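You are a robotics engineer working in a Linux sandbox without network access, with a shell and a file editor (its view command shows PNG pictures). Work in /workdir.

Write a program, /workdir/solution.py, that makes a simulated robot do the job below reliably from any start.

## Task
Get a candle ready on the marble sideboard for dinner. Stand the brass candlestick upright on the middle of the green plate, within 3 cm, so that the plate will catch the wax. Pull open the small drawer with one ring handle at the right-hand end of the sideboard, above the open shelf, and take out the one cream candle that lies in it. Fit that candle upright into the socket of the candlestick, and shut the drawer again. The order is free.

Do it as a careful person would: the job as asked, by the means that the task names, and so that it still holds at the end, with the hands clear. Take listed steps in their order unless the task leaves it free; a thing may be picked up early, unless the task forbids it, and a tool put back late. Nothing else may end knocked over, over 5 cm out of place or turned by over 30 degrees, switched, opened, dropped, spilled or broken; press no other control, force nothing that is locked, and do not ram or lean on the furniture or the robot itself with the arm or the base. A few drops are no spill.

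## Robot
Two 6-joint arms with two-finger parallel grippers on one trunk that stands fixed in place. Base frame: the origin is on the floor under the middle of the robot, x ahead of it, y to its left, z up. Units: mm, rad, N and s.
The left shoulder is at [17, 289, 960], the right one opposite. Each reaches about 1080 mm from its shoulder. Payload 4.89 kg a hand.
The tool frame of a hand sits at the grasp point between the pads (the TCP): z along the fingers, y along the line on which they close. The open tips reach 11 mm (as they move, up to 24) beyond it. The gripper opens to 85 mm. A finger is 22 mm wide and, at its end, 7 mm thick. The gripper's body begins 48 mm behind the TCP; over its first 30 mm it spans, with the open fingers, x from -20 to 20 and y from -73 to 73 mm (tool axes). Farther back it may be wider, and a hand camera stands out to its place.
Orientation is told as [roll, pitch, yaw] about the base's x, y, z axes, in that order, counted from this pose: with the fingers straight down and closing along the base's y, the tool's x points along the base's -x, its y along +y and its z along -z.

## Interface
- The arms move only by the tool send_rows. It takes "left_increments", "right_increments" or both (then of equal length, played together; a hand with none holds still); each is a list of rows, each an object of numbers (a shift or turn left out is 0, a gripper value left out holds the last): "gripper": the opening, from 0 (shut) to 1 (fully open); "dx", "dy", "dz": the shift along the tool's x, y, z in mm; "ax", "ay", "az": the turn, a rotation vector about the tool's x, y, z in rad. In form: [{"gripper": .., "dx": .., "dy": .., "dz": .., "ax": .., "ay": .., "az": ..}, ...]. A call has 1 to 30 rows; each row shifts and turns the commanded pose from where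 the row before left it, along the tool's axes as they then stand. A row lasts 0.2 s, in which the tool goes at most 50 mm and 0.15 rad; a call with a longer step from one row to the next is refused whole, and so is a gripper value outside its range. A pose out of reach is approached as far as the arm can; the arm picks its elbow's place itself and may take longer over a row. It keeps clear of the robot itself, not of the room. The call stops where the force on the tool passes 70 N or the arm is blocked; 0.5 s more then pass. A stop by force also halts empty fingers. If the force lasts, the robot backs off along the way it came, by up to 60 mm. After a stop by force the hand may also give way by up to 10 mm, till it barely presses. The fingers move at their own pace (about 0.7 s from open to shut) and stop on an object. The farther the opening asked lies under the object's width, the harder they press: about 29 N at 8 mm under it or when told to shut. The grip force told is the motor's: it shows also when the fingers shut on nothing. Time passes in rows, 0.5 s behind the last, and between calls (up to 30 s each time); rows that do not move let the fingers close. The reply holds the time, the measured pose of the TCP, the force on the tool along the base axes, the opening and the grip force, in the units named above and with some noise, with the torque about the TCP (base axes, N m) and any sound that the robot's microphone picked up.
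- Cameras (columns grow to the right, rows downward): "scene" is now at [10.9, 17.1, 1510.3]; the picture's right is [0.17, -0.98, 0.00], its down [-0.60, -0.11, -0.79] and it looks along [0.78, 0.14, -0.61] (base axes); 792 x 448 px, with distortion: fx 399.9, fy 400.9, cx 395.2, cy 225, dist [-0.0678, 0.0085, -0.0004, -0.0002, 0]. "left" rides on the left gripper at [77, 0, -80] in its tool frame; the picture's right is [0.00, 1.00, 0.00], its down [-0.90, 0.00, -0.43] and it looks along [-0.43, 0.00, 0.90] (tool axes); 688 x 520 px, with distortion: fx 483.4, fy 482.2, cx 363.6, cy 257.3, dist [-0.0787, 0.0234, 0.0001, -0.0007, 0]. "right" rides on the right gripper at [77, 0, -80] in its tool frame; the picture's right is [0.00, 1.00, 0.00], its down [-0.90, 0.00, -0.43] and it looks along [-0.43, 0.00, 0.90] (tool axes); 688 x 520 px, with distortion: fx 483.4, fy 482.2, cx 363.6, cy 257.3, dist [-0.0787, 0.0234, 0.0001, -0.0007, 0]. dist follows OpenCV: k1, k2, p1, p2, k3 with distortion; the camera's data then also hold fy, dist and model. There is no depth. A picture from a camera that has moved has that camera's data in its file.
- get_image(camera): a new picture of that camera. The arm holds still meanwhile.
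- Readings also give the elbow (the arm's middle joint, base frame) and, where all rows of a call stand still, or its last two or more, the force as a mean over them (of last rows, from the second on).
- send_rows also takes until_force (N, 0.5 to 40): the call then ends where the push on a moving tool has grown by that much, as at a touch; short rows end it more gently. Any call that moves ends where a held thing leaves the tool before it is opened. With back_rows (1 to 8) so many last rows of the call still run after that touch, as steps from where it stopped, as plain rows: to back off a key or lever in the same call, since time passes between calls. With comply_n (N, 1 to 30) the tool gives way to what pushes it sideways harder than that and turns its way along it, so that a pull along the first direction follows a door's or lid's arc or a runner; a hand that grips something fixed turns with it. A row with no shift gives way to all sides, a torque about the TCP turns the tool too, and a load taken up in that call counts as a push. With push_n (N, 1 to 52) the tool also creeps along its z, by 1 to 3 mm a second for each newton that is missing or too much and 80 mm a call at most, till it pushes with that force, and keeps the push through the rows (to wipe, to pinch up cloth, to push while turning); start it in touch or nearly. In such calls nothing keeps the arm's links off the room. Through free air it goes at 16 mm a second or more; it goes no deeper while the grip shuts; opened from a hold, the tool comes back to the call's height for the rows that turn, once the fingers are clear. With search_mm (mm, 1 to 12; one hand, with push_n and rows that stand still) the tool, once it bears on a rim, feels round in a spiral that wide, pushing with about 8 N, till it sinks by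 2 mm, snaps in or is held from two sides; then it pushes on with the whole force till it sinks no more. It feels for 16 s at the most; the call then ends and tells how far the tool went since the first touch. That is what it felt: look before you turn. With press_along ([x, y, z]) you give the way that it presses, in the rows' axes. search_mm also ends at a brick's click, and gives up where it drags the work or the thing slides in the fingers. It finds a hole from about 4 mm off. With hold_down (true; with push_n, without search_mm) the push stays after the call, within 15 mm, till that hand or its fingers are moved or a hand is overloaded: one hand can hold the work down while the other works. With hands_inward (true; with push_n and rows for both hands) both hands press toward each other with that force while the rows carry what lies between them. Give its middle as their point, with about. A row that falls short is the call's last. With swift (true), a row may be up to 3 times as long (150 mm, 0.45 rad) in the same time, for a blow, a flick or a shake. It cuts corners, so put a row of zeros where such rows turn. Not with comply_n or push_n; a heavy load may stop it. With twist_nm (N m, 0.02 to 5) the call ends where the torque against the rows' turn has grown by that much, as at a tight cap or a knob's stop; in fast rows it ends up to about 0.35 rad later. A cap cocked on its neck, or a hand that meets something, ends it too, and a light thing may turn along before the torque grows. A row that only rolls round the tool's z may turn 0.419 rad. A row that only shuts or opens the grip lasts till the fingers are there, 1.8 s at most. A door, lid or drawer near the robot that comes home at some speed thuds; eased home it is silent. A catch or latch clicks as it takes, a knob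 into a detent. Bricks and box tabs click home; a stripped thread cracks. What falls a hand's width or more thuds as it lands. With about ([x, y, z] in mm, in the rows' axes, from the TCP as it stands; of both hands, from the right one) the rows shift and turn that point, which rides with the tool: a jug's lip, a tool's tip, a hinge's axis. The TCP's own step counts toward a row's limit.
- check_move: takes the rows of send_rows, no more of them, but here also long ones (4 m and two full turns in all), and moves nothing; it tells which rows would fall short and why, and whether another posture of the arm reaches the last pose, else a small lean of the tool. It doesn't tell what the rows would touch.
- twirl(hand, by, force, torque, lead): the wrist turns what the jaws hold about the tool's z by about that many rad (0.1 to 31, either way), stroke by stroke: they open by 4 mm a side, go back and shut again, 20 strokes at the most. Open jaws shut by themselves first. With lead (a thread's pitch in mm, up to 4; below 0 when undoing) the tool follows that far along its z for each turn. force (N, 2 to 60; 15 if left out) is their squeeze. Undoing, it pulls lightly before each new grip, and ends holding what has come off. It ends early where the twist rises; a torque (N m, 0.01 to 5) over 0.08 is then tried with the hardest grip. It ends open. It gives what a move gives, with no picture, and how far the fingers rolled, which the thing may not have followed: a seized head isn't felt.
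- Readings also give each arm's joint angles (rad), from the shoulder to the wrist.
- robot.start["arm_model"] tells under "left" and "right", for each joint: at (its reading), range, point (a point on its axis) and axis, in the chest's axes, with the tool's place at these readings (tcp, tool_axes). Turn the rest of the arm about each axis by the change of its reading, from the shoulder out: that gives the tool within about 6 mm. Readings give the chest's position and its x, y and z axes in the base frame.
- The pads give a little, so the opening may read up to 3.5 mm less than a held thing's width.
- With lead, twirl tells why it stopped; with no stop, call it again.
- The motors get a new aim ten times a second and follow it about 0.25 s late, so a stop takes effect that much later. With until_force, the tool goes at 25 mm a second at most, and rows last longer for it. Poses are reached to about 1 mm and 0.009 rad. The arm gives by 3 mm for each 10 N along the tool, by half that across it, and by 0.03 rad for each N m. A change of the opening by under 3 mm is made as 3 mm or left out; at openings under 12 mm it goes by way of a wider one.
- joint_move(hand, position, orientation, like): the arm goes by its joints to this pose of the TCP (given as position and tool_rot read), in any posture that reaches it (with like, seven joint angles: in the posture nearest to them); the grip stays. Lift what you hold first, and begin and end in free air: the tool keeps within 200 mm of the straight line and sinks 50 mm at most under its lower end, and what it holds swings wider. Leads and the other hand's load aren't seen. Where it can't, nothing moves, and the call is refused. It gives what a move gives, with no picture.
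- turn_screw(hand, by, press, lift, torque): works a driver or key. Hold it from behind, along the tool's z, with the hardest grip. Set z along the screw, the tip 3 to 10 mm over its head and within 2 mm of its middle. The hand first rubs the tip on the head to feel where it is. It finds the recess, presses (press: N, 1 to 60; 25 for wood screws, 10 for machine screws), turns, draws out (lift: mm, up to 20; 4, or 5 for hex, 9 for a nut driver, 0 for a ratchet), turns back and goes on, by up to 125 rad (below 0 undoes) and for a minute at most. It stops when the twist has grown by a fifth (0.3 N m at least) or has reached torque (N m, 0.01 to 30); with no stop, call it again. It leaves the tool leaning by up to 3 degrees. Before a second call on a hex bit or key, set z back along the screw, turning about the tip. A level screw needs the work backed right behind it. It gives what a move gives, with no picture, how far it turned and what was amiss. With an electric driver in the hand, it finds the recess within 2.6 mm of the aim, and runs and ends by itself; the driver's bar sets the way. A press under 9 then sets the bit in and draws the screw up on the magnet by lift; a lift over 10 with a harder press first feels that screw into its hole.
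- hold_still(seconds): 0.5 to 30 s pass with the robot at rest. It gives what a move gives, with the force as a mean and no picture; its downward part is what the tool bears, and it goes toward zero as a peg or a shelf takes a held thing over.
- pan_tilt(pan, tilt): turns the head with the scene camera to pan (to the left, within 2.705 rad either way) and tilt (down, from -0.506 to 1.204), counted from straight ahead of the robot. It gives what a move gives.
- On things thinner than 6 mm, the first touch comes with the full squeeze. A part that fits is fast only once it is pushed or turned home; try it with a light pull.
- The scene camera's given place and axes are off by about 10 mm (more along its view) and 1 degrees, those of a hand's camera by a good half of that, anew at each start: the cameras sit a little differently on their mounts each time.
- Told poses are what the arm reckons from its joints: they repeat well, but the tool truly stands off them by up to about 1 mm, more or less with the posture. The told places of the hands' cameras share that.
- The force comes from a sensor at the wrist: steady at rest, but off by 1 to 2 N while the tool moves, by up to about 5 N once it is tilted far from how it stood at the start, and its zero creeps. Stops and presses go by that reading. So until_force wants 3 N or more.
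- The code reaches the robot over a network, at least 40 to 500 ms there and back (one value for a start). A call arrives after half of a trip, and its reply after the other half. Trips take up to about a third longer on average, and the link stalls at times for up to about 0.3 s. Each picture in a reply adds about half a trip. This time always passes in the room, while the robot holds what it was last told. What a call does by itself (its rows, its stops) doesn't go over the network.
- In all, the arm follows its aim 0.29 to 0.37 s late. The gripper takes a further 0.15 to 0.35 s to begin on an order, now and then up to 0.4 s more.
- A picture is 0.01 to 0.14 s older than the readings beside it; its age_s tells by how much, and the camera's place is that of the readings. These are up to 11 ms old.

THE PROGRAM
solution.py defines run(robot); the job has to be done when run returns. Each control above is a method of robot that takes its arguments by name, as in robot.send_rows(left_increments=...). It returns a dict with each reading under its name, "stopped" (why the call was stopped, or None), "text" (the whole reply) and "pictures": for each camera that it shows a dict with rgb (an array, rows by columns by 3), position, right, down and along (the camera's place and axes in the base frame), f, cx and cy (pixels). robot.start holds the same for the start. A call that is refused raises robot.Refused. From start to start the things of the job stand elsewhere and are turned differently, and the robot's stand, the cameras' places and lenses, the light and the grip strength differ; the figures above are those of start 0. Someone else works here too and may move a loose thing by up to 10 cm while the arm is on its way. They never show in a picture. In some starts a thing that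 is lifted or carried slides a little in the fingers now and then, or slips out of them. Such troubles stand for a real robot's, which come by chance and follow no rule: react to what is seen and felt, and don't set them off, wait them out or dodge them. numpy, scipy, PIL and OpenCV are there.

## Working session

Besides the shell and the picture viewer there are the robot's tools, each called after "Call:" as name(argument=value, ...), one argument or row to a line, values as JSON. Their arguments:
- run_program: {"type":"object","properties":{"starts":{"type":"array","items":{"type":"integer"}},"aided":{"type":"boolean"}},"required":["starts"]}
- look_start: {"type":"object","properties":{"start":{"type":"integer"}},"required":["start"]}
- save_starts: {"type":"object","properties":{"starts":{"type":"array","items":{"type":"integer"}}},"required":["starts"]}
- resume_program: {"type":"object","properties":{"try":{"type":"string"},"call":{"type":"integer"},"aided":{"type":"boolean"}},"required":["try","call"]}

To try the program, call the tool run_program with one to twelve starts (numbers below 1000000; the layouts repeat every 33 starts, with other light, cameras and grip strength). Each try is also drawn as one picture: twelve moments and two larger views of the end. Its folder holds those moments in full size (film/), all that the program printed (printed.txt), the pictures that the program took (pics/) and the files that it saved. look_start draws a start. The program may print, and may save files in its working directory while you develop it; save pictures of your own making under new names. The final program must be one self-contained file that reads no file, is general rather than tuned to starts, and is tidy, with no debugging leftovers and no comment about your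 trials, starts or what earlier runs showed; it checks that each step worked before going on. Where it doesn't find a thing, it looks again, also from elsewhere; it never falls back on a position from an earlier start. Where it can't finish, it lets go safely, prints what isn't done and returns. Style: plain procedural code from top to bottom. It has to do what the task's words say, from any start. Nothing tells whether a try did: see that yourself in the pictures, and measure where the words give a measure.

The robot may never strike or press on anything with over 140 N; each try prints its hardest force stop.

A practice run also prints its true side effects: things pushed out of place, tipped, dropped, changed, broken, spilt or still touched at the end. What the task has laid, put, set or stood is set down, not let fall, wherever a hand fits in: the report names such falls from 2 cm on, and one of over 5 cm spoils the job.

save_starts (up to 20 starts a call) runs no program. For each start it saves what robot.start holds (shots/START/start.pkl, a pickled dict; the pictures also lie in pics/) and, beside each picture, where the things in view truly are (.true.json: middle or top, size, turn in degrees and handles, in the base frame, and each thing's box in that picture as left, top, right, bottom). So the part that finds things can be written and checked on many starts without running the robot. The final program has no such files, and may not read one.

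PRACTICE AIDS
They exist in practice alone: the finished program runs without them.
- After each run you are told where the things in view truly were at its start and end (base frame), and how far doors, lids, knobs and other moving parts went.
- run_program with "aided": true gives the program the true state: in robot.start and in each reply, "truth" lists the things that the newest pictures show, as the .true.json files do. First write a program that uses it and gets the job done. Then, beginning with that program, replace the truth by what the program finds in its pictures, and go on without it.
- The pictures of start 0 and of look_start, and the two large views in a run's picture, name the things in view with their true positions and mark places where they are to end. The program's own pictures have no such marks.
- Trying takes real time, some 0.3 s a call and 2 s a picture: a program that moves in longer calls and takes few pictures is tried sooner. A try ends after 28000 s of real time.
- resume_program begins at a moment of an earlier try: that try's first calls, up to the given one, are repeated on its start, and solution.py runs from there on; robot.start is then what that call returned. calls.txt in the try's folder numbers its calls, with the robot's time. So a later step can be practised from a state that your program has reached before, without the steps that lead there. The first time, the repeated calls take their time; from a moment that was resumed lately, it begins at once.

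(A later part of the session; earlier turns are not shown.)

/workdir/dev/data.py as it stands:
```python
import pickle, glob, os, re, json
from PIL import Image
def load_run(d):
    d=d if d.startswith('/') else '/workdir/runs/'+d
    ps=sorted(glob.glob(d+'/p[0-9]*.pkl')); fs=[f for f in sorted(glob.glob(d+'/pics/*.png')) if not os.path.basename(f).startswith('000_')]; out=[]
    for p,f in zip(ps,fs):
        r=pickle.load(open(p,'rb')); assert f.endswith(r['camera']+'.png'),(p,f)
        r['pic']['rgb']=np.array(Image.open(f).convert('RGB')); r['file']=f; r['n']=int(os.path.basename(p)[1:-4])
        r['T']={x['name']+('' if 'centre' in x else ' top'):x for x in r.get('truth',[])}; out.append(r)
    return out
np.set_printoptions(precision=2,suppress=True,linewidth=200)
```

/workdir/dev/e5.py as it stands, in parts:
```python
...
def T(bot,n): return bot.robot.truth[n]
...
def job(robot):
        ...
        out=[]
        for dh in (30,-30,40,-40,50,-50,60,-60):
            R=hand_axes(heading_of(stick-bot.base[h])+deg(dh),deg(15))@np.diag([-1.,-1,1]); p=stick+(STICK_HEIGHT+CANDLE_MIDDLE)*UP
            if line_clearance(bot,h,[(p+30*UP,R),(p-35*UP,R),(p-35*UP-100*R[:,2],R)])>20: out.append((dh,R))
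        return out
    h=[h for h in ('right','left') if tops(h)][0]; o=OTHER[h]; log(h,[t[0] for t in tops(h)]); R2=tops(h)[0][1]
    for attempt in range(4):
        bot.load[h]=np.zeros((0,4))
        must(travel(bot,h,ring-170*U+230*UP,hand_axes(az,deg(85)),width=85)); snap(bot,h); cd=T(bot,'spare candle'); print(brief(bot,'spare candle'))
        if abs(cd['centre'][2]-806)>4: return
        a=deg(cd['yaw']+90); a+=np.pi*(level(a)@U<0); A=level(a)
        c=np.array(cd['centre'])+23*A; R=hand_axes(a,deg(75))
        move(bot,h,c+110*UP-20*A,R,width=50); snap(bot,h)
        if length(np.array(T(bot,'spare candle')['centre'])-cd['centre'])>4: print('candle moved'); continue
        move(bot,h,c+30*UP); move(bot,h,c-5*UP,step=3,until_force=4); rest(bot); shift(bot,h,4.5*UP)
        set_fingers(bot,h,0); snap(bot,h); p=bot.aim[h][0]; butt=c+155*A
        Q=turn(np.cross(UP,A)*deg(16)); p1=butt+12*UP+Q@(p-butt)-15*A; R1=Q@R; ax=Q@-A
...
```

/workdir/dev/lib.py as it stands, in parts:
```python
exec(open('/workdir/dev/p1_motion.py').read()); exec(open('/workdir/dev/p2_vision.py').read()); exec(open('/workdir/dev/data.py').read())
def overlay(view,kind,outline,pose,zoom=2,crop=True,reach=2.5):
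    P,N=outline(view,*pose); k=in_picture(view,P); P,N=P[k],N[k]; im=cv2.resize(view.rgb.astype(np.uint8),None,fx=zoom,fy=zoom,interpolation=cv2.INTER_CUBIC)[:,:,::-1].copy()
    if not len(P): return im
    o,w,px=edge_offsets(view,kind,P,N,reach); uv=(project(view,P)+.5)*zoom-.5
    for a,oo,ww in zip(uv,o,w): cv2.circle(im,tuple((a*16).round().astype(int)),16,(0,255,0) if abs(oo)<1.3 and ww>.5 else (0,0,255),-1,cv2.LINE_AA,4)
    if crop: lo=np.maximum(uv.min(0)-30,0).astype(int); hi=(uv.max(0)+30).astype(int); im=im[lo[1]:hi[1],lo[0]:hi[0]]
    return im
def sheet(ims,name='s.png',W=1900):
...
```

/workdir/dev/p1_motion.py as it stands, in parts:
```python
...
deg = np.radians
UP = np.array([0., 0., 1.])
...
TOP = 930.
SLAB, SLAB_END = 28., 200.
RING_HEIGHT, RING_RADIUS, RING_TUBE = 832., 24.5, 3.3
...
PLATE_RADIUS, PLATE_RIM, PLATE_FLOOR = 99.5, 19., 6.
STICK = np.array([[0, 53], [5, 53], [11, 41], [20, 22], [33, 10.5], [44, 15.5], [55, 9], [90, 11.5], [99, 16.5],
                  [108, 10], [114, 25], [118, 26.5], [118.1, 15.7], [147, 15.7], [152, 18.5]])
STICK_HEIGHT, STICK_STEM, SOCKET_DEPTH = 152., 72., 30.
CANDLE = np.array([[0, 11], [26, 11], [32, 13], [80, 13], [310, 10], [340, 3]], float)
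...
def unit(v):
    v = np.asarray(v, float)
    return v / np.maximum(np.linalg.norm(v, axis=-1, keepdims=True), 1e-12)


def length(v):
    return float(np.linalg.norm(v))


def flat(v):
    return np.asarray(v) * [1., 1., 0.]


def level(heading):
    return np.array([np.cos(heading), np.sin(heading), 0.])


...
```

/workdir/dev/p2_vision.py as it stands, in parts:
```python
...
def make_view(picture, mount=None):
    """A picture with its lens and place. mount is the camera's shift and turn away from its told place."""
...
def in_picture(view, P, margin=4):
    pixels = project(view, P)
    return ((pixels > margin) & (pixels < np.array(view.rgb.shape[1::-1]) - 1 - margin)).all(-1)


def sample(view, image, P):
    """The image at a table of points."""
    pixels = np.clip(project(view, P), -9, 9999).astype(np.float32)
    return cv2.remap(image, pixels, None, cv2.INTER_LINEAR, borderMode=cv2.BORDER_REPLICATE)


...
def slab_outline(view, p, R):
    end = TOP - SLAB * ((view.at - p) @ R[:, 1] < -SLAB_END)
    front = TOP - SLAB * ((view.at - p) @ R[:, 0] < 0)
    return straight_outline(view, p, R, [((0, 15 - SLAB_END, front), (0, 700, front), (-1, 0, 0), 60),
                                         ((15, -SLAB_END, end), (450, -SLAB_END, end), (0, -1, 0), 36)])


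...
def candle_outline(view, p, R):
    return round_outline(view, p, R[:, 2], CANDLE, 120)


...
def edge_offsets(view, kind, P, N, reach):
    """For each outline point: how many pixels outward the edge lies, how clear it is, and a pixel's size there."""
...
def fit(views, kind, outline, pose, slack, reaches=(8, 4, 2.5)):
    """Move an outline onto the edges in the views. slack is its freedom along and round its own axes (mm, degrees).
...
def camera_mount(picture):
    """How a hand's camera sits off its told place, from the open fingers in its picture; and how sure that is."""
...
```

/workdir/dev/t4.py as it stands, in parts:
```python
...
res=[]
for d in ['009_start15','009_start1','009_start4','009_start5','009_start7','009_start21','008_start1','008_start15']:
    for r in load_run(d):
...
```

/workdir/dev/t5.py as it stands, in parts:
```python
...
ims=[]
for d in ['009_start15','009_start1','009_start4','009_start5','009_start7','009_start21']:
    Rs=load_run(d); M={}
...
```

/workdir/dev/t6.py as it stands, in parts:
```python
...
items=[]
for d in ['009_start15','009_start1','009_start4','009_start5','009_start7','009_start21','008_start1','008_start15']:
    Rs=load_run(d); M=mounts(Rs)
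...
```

View /workdir/dev/s.png

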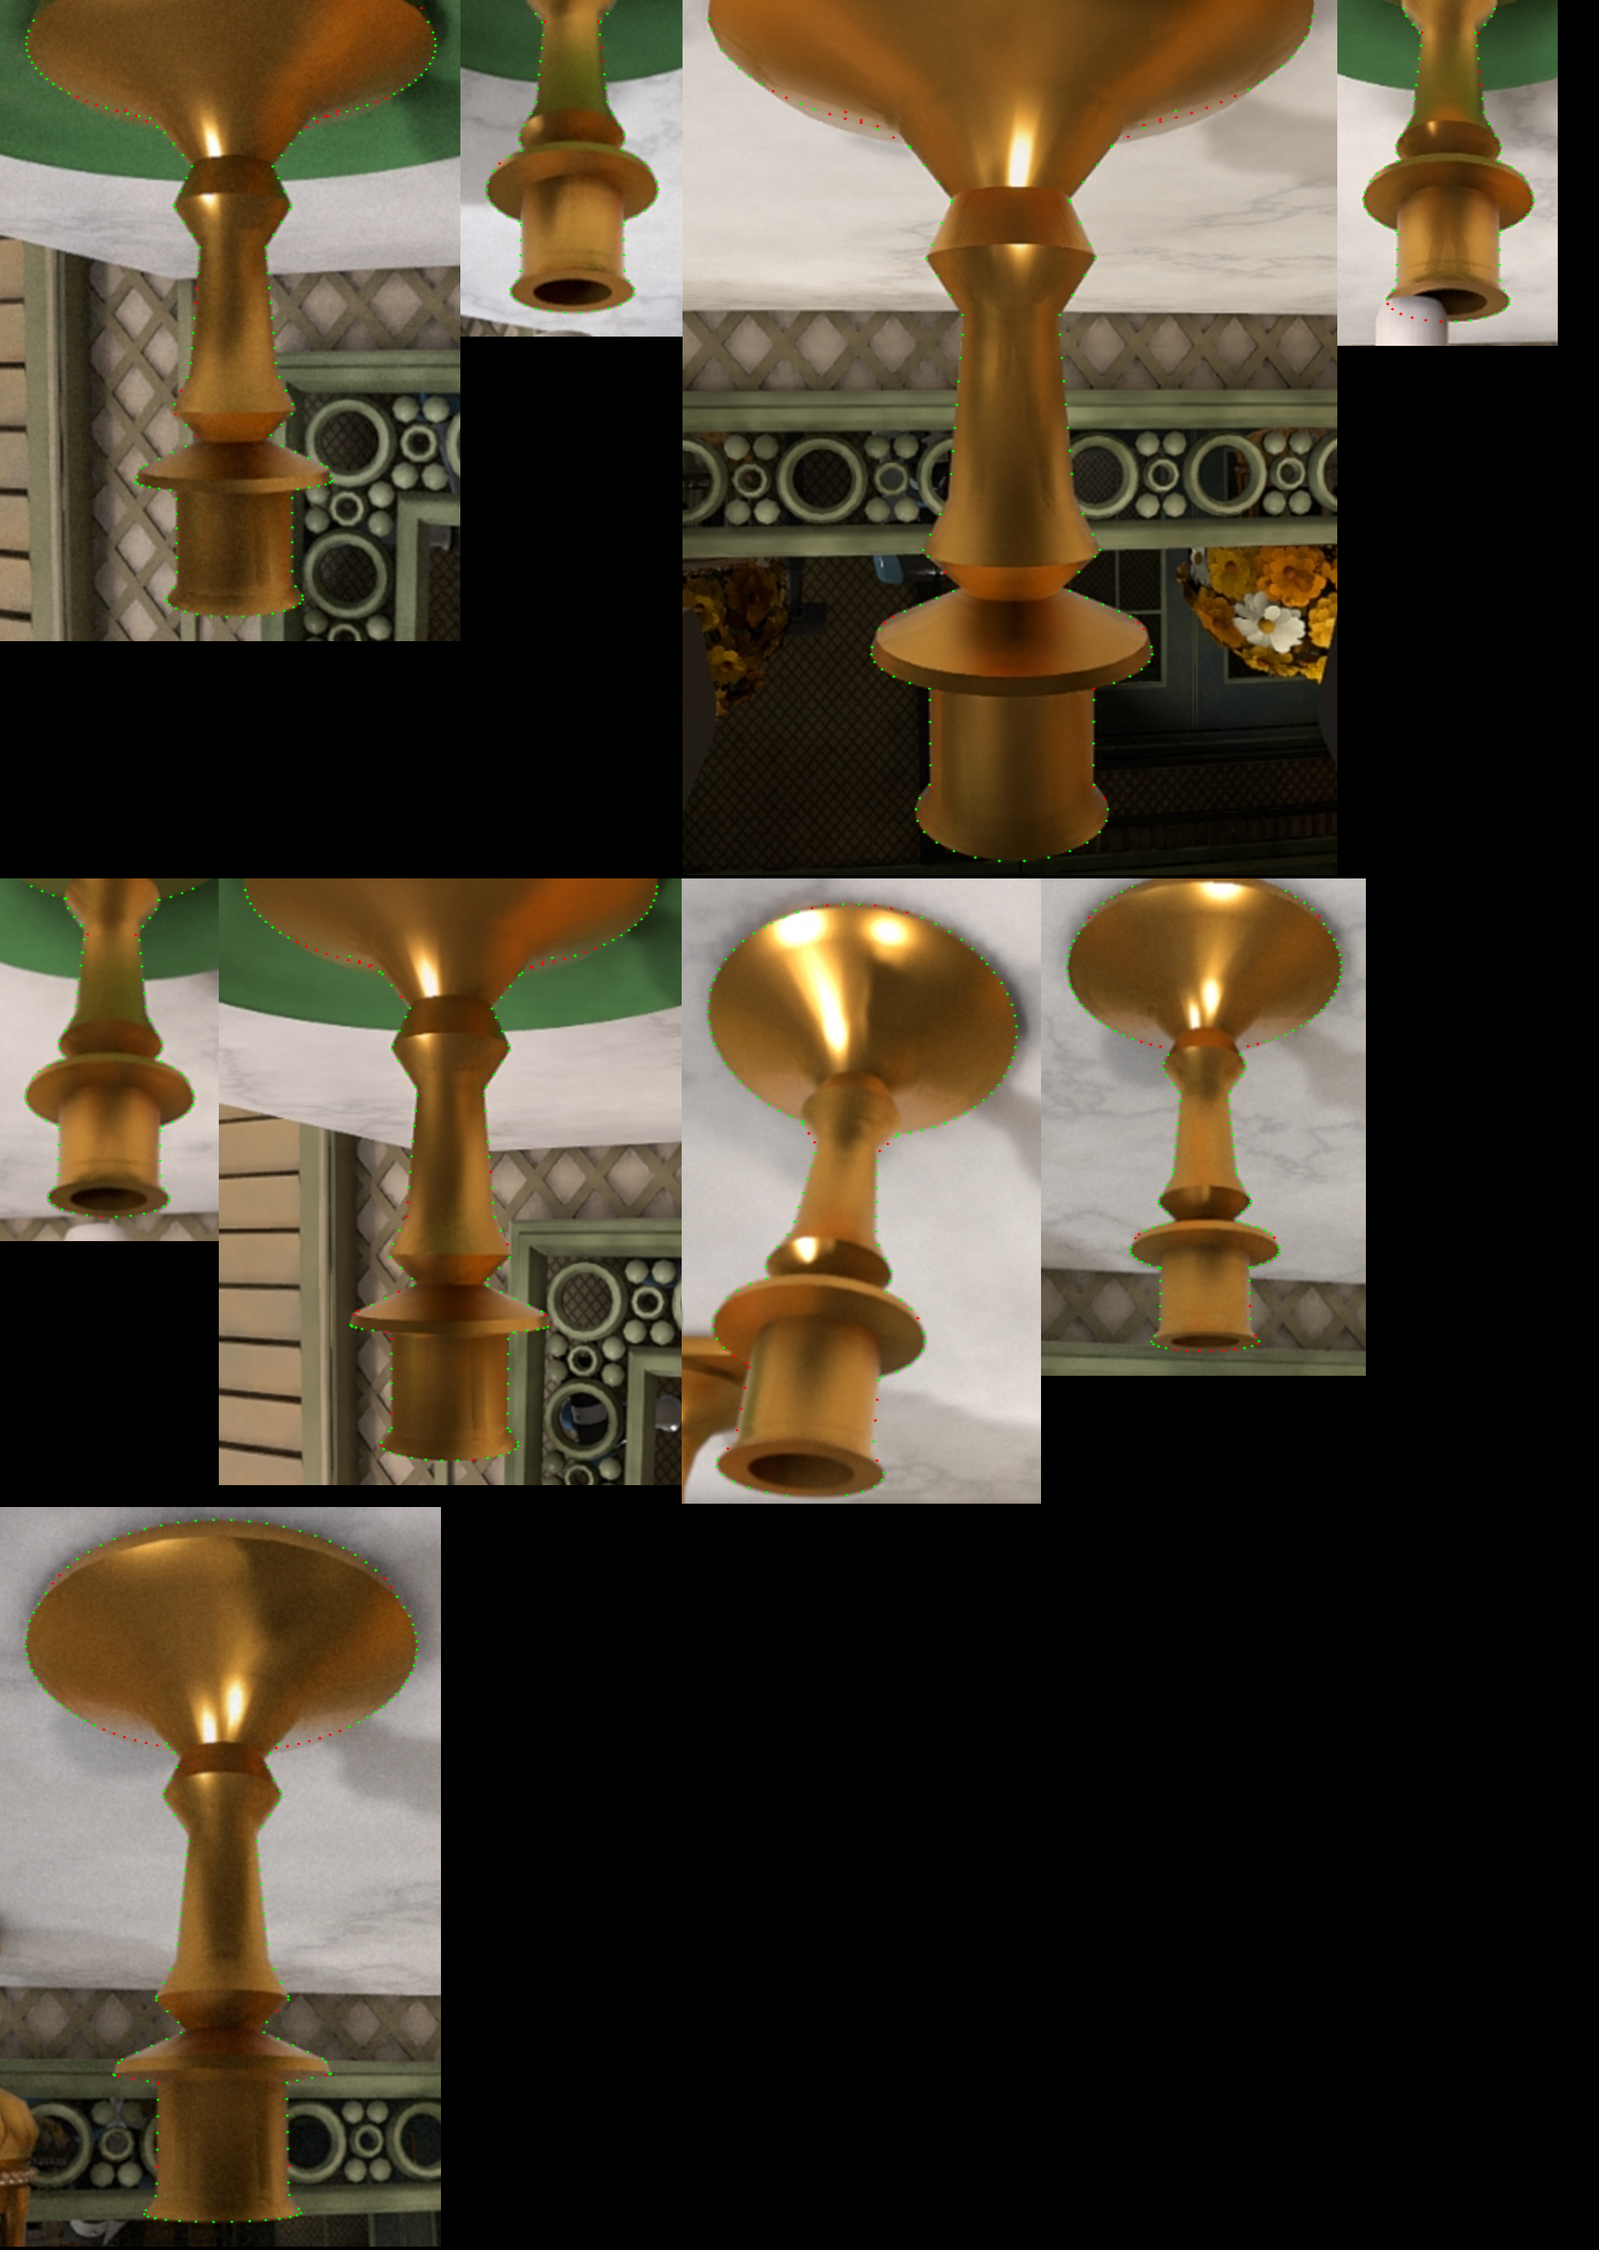

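```bash
cd /workdir/dev; python3 - <<'EOF'
import re
s=open('p1_motion.py').read()
a=s.index('STICK = np.array'); b=s.index('STICK_HEIGHT,')
s=s[:a]+'''STICK = np.array([[0, 52], [5.8, 53.5], [10.3, 40], [21.9, 20.2], [33.8, 10.8], [44.8, 15.7], [55.7, 8.8], [89.3, 11.8],
                  [99.6, 16.8], [107.5, 9], [115.3, 25.4], [118.5, 26.7], [120.4, 15.8], [147.2, 15.9], [151.5, 18.8]])
'''+s[b:]
s=s.replace('SLAB, SLAB_END = 28., 200.','SLAB, SLAB_FRONT, SLAB_END = 22., 5.5, 203.5').replace('152., 72., 30.','152., 88., 32.')
open('p1_motion.py','w').write(s)
s=open('p2_vision.py').read()
s=s.replace('''[((0, 15 - SLAB_END, front), (0, 700, front), (-1, 0, 0), 60),
                                         ((15,''','''[((-SLAB_FRONT, 15 - SLAB_END, front), (-SLAB_FRONT, 700, front), (-1, 0, 0), 60),
                                         ((15,''')
open('p2_vision.py','w').write(s)
EOF
cat >> lib.py <<'EOF'
def mounts(Rs):
    M={}
    for r in Rs:
        if r['camera']!='scene' and r['camera'] not in M and 'view_from' in r['who']: M[r['camera']]=camera_mount(r['pic'])[0]
    return M
EOF
cat > t7.py <<'EOF'
exec(open('lib.py').read())
ims=[]
for d,idx in [('009_start1',(18,19)),('009_start4',(19,)),('009_start21',(21,))]:
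    Rs=load_run(d); M=mounts(Rs)
    for i in idx:
        r=Rs[i]; v=make_view(r['pic'],M[r['camera']]); s=r['T']['spare candle']; print(s)
        c=np.array([*s['centre'][:2],s['centre'][2]-178]); f=unit(flat(c-v.at)); l=np.cross(UP,f); k=6 if i!=21 else 2.5; H=140 if i!=21 else 400
        z,y=np.meshgrid(np.arange(H-20,-20,-1/k),np.arange(-30,30,1/k),indexing='ij'); im=sample(v,v.rgb,c+z[...,None]*UP+y[...,None]*l)[:,:,::-1].astype(np.uint8).copy()
        for zz in range(0,H-20,20): cv2.line(im,(0,int((H-20-zz)*k)),(40,int((H-20-zz)*k)),(255,0,0),1); cv2.putText(im,str(zz),(0,int((H-20-zz)*k)),0,.45,(0,0,255))
        ims.append(im)
sheet(ims)
EOF
python3 t7.py
```

```text
{'name': 'spare candle', 'centre': [853.0, 72.0, 1281.0], 'size': [27.0, 27.0, 356.0], 'yaw': 137.0, 'tilt': 1, 'foot_top_z': [1103.0, 1459.0]}
{'name': 'spare candle', 'centre': [853.0, 72.0, 1281.0], 'size': [27.0, 27.0, 356.0], 'yaw': 137.0, 'tilt': 1, 'foot_top_z': [1103.0, 1459.0]}
{'name': 'spare candle', 'centre': [914.0, -98.0, 1281.0], 'size': [27.0, 27.0, 356.0], 'yaw': 126.0, 'tilt': 1, 'foot_top_z': [1103.0, 1459.0]}
{'name': 'spare candle', 'centre': [688.0, 579.0, 1234.0], 'size': [27.0, 27.0, 356.0], 'yaw': 120.0, 'tilt': 0, 'foot_top_z': [1056.0, 1412.0]}
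```

View /workdir/dev/s.png

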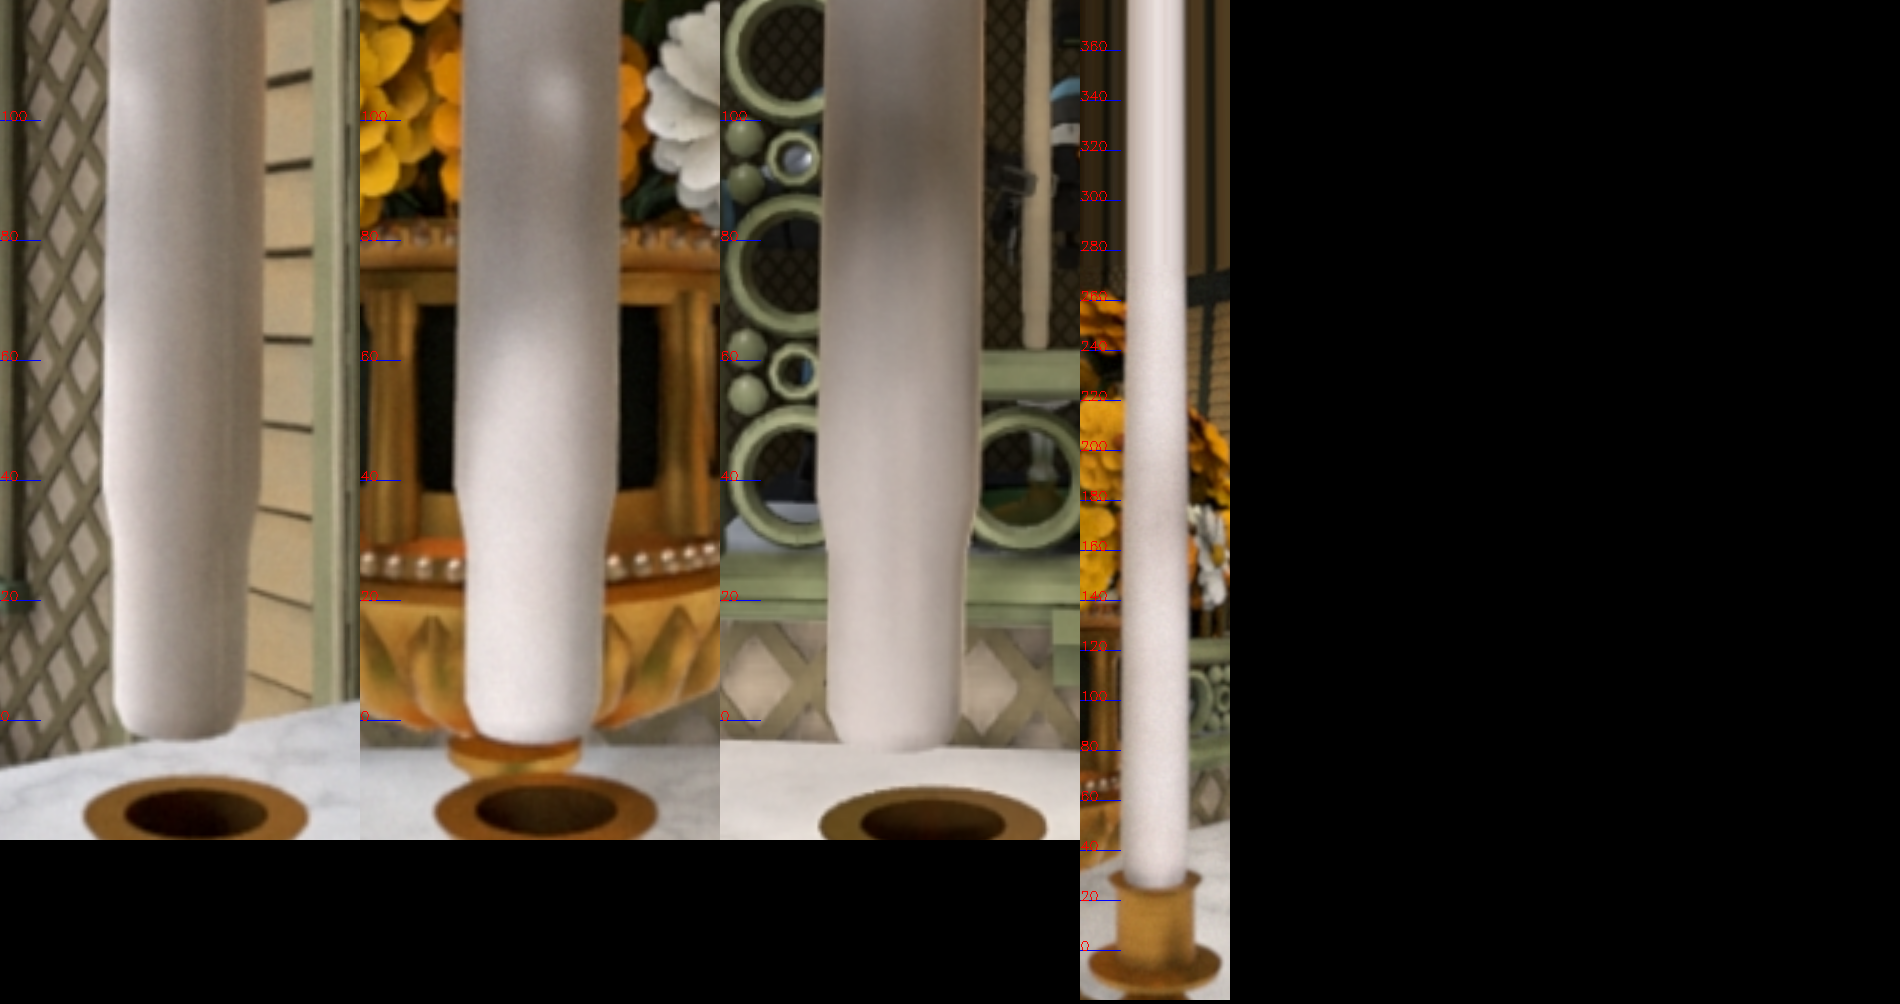

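```bash
cd /workdir/dev; cat > t6.py <<'EOF'
exec(open('lib.py').read())
CANDLE=np.array([[0,9.5],[4,11],[30,11.4],[40,13.3],[110,13],[180,12.3],[250,11.5],[310,10.5],[340,4]],float); S0=CANDLE.copy()
def axes_along(a):
    a=unit(a); y=unit(np.cross(UP,a)) if abs(a[2])<.9 else np.array([0,1.,0]); return np.column_stack([np.cross(y,a),y,a])
items=[]
for d in ['009_start15','009_start1','009_start4','009_start5','009_start7','009_start21','008_start1','008_start15']:
    Rs=load_run(d); M=mounts(Rs)
    for i,r in enumerate(Rs):
        c=r['camera']; T=r['T']
        if c=='scene' or 'spare candle' not in T: continue
        v=make_view(r['pic'],M[c]); s=T['spare candle']
        if s['tilt']<5: a=UP
        elif s['tilt']==91 and s['centre'][2]<810: a=unit(level(deg(s['yaw']-90))-.014*UP)
        else: continue
        p=np.array(s['centre'])-178*a; R=axes_along(a)
        if length(p+100*a-v.at)>480 or length(p+155*a-v.at)<140: continue
        (q,Q),g=fit([v],pale,candle_outline,(p,R),(5,5,5,2,2,0),(16,8,4,2.5)); print(d,i,s['tilt'],round(g,2),(q+178*Q[:,2]-s['centre'])@R)
        if g>.45: items.append((v,np.array(s['centre'])-178*Q[:,2],Q))
print(len(items))
for it in range(5):
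    n=CANDLE.size; H=np.eye(n)/1.5**2; g=-(CANDLE-S0).ravel()/1.5**2; qs=[]; es=[]
    for v,p,R in items:
        (q,Q),ql=fit([v],pale,candle_outline,(p,R),(2,2,2,.5,.5,0)); qs.append(ql); es.append([(q-p)@unit(p-v.at),(q-p)@Q[:,2]])
        P,N=candle_outline(v,q,Q); k=in_picture(v,P); P,N=P[k],N[k]; o,w,px=edge_offsets(v,pale,P,N,4)
        h=(P-q)@Q[:,2]; er=unit(P-q-h[:,None]*Q[:,2]); Wt=np.stack([np.interp(h,CANDLE[:,0],e) for e in np.eye(len(CANDLE))],1)
        J=np.stack([Wt*(N@Q[:,2])[:,None],Wt*(N*er).sum(1)[:,None]],2).reshape(len(P),-1)/px[:,None]; Jp=N/px[:,None]
        w=w/(1+(o/1.5)**2)**2
        A=Jp.T@(Jp*w[:,None])+np.eye(3)*3; B=J.T@(Jp*w[:,None]); b=Jp.T@(w*o)-3*(q-p)
        H+=J.T@(J*w[:,None])-B@np.linalg.solve(A,B.T); g+=J.T@(w*o)-B@np.linalg.solve(A,b)
    CANDLE=CANDLE+np.linalg.solve(H,g).reshape(-1,2)
    print(np.mean(qs),np.mean(es,0),np.std(es,0))
print(CANDLE.round(1).tolist())
sheet([overlay(v,pale,candle_outline,fit([v],pale,candle_outline,(p,R),(2,2,2,.5,.5,0))[0]) for v,p,R in items[::4]])
EOF
python3 t6.py | tail -48
```

```text
009_start15 24 3 0.86 [ -0.12 -11.14  -1.78]
009_start1 12 91 1.0 [-9.69 -1.46  6.55]
009_start1 13 91 1.0 [-5.39 -0.47  2.49]
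009_start1 18 1 0.52 [-0.43  3.97 -5.65]
009_start1 19 1 0.97 [-7.13  0.71  0.84]
009_start1 20 1 0.88 [-7.66  0.86  1.86]
009_start1 21 0 0.87 [-6.81  1.84  1.8 ]
009_start4 12 91 1.0 [-10.23  -2.63   6.12]
009_start4 13 91 1.0 [-6.11 -0.88  1.91]
009_start4 18 1 0.97 [-2.42  6.38 -1.39]
009_start4 19 1 0.74 [-9.9   2.63 -6.17]
009_start4 20 1 0.75 [-10.35   3.07  -0.11]
009_start4 21 1 0.78 [-7.59  2.82  0.36]
009_start4 22 0 0.93 [-10.24   2.82  -0.45]
009_start4 23 0 0.0 [0. 0. 0.]
009_start5 12 91 1.0 [-10.88  -0.66   6.44]
009_start5 13 91 1.0 [-6.18  0.55  2.52]
009_start5 15 91 0.54 [-5.24  0.55  4.97]
009_start5 16 91 1.0 [-10.33  -0.77   5.7 ]
009_start5 17 91 1.0 [-5.73  0.53  2.02]
009_start5 22 2 0.97 [-1.64  5.57  1.61]
009_start5 23 2 0.84 [-8.66  0.16  3.02]
009_start5 24 1 0.92 [-9.63  0.94  3.06]
009_start5 25 2 0.89 [-10.     0.92   2.64]
009_start7 12 91 1.0 [-9.35 -2.56  7.11]
009_start7 13 91 1.0 [-5.06 -1.12  2.08]
009_start7 18 2 0.95 [-1.29  6.75  1.15]
009_start7 19 2 0.8 [-8.21  2.57 -0.97]
009_start7 20 2 0.78 [-8.69  2.69  1.08]
009_start7 21 3 0.78 [-9.81  3.2  -0.03]
009_start21 12 91 1.0 [-12.52  -0.87   9.94]
009_start21 13 91 1.0 [-6.62  0.41  5.17]
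009_start21 18 1 0.76 [  0.24 -15.41  -7.91]
009_start21 19 1 0.8 [  0.62 -14.05  -1.12]
009_start21 20 1 0.64 [  0.91 -15.97  -9.99]
009_start21 21 0 0.74 [  0.62 -16.69  -9.61]
008_start1 18 91 1.0 [-10.08  -1.64   6.3 ]
008_start1 19 91 1.0 [-5.31 -0.43  2.39]
008_start15 16 91 1.0 [-10.67  -0.22   6.24]
008_start15 17 91 1.0 [-5.95  1.33  1.72]
008_start15 20 91 0.38 [-0.62  1.33 11.45]
46
0.8933550679972102 [-4.21  0.15] [1.45 1.81]
0.8974778119606112 [-1.04  0.41] [1.3  1.66]
0.8984551317587346 [-0.44  0.09] [1.24 1.66]
0.8963533698932804 [-0.24 -0.03] [1.21 1.66]
0.8976226459646172 [-0.15 -0.08] [1.2  1.65]
[[-2.4, 10.6], [0.7, 11.5], [27.5, 11.8], [37.9, 13.8], [110.0, 13.4], [180.0, 13.0], [250.0, 11.8], [312.3, 10.8], [340.2, 4.7]]
```

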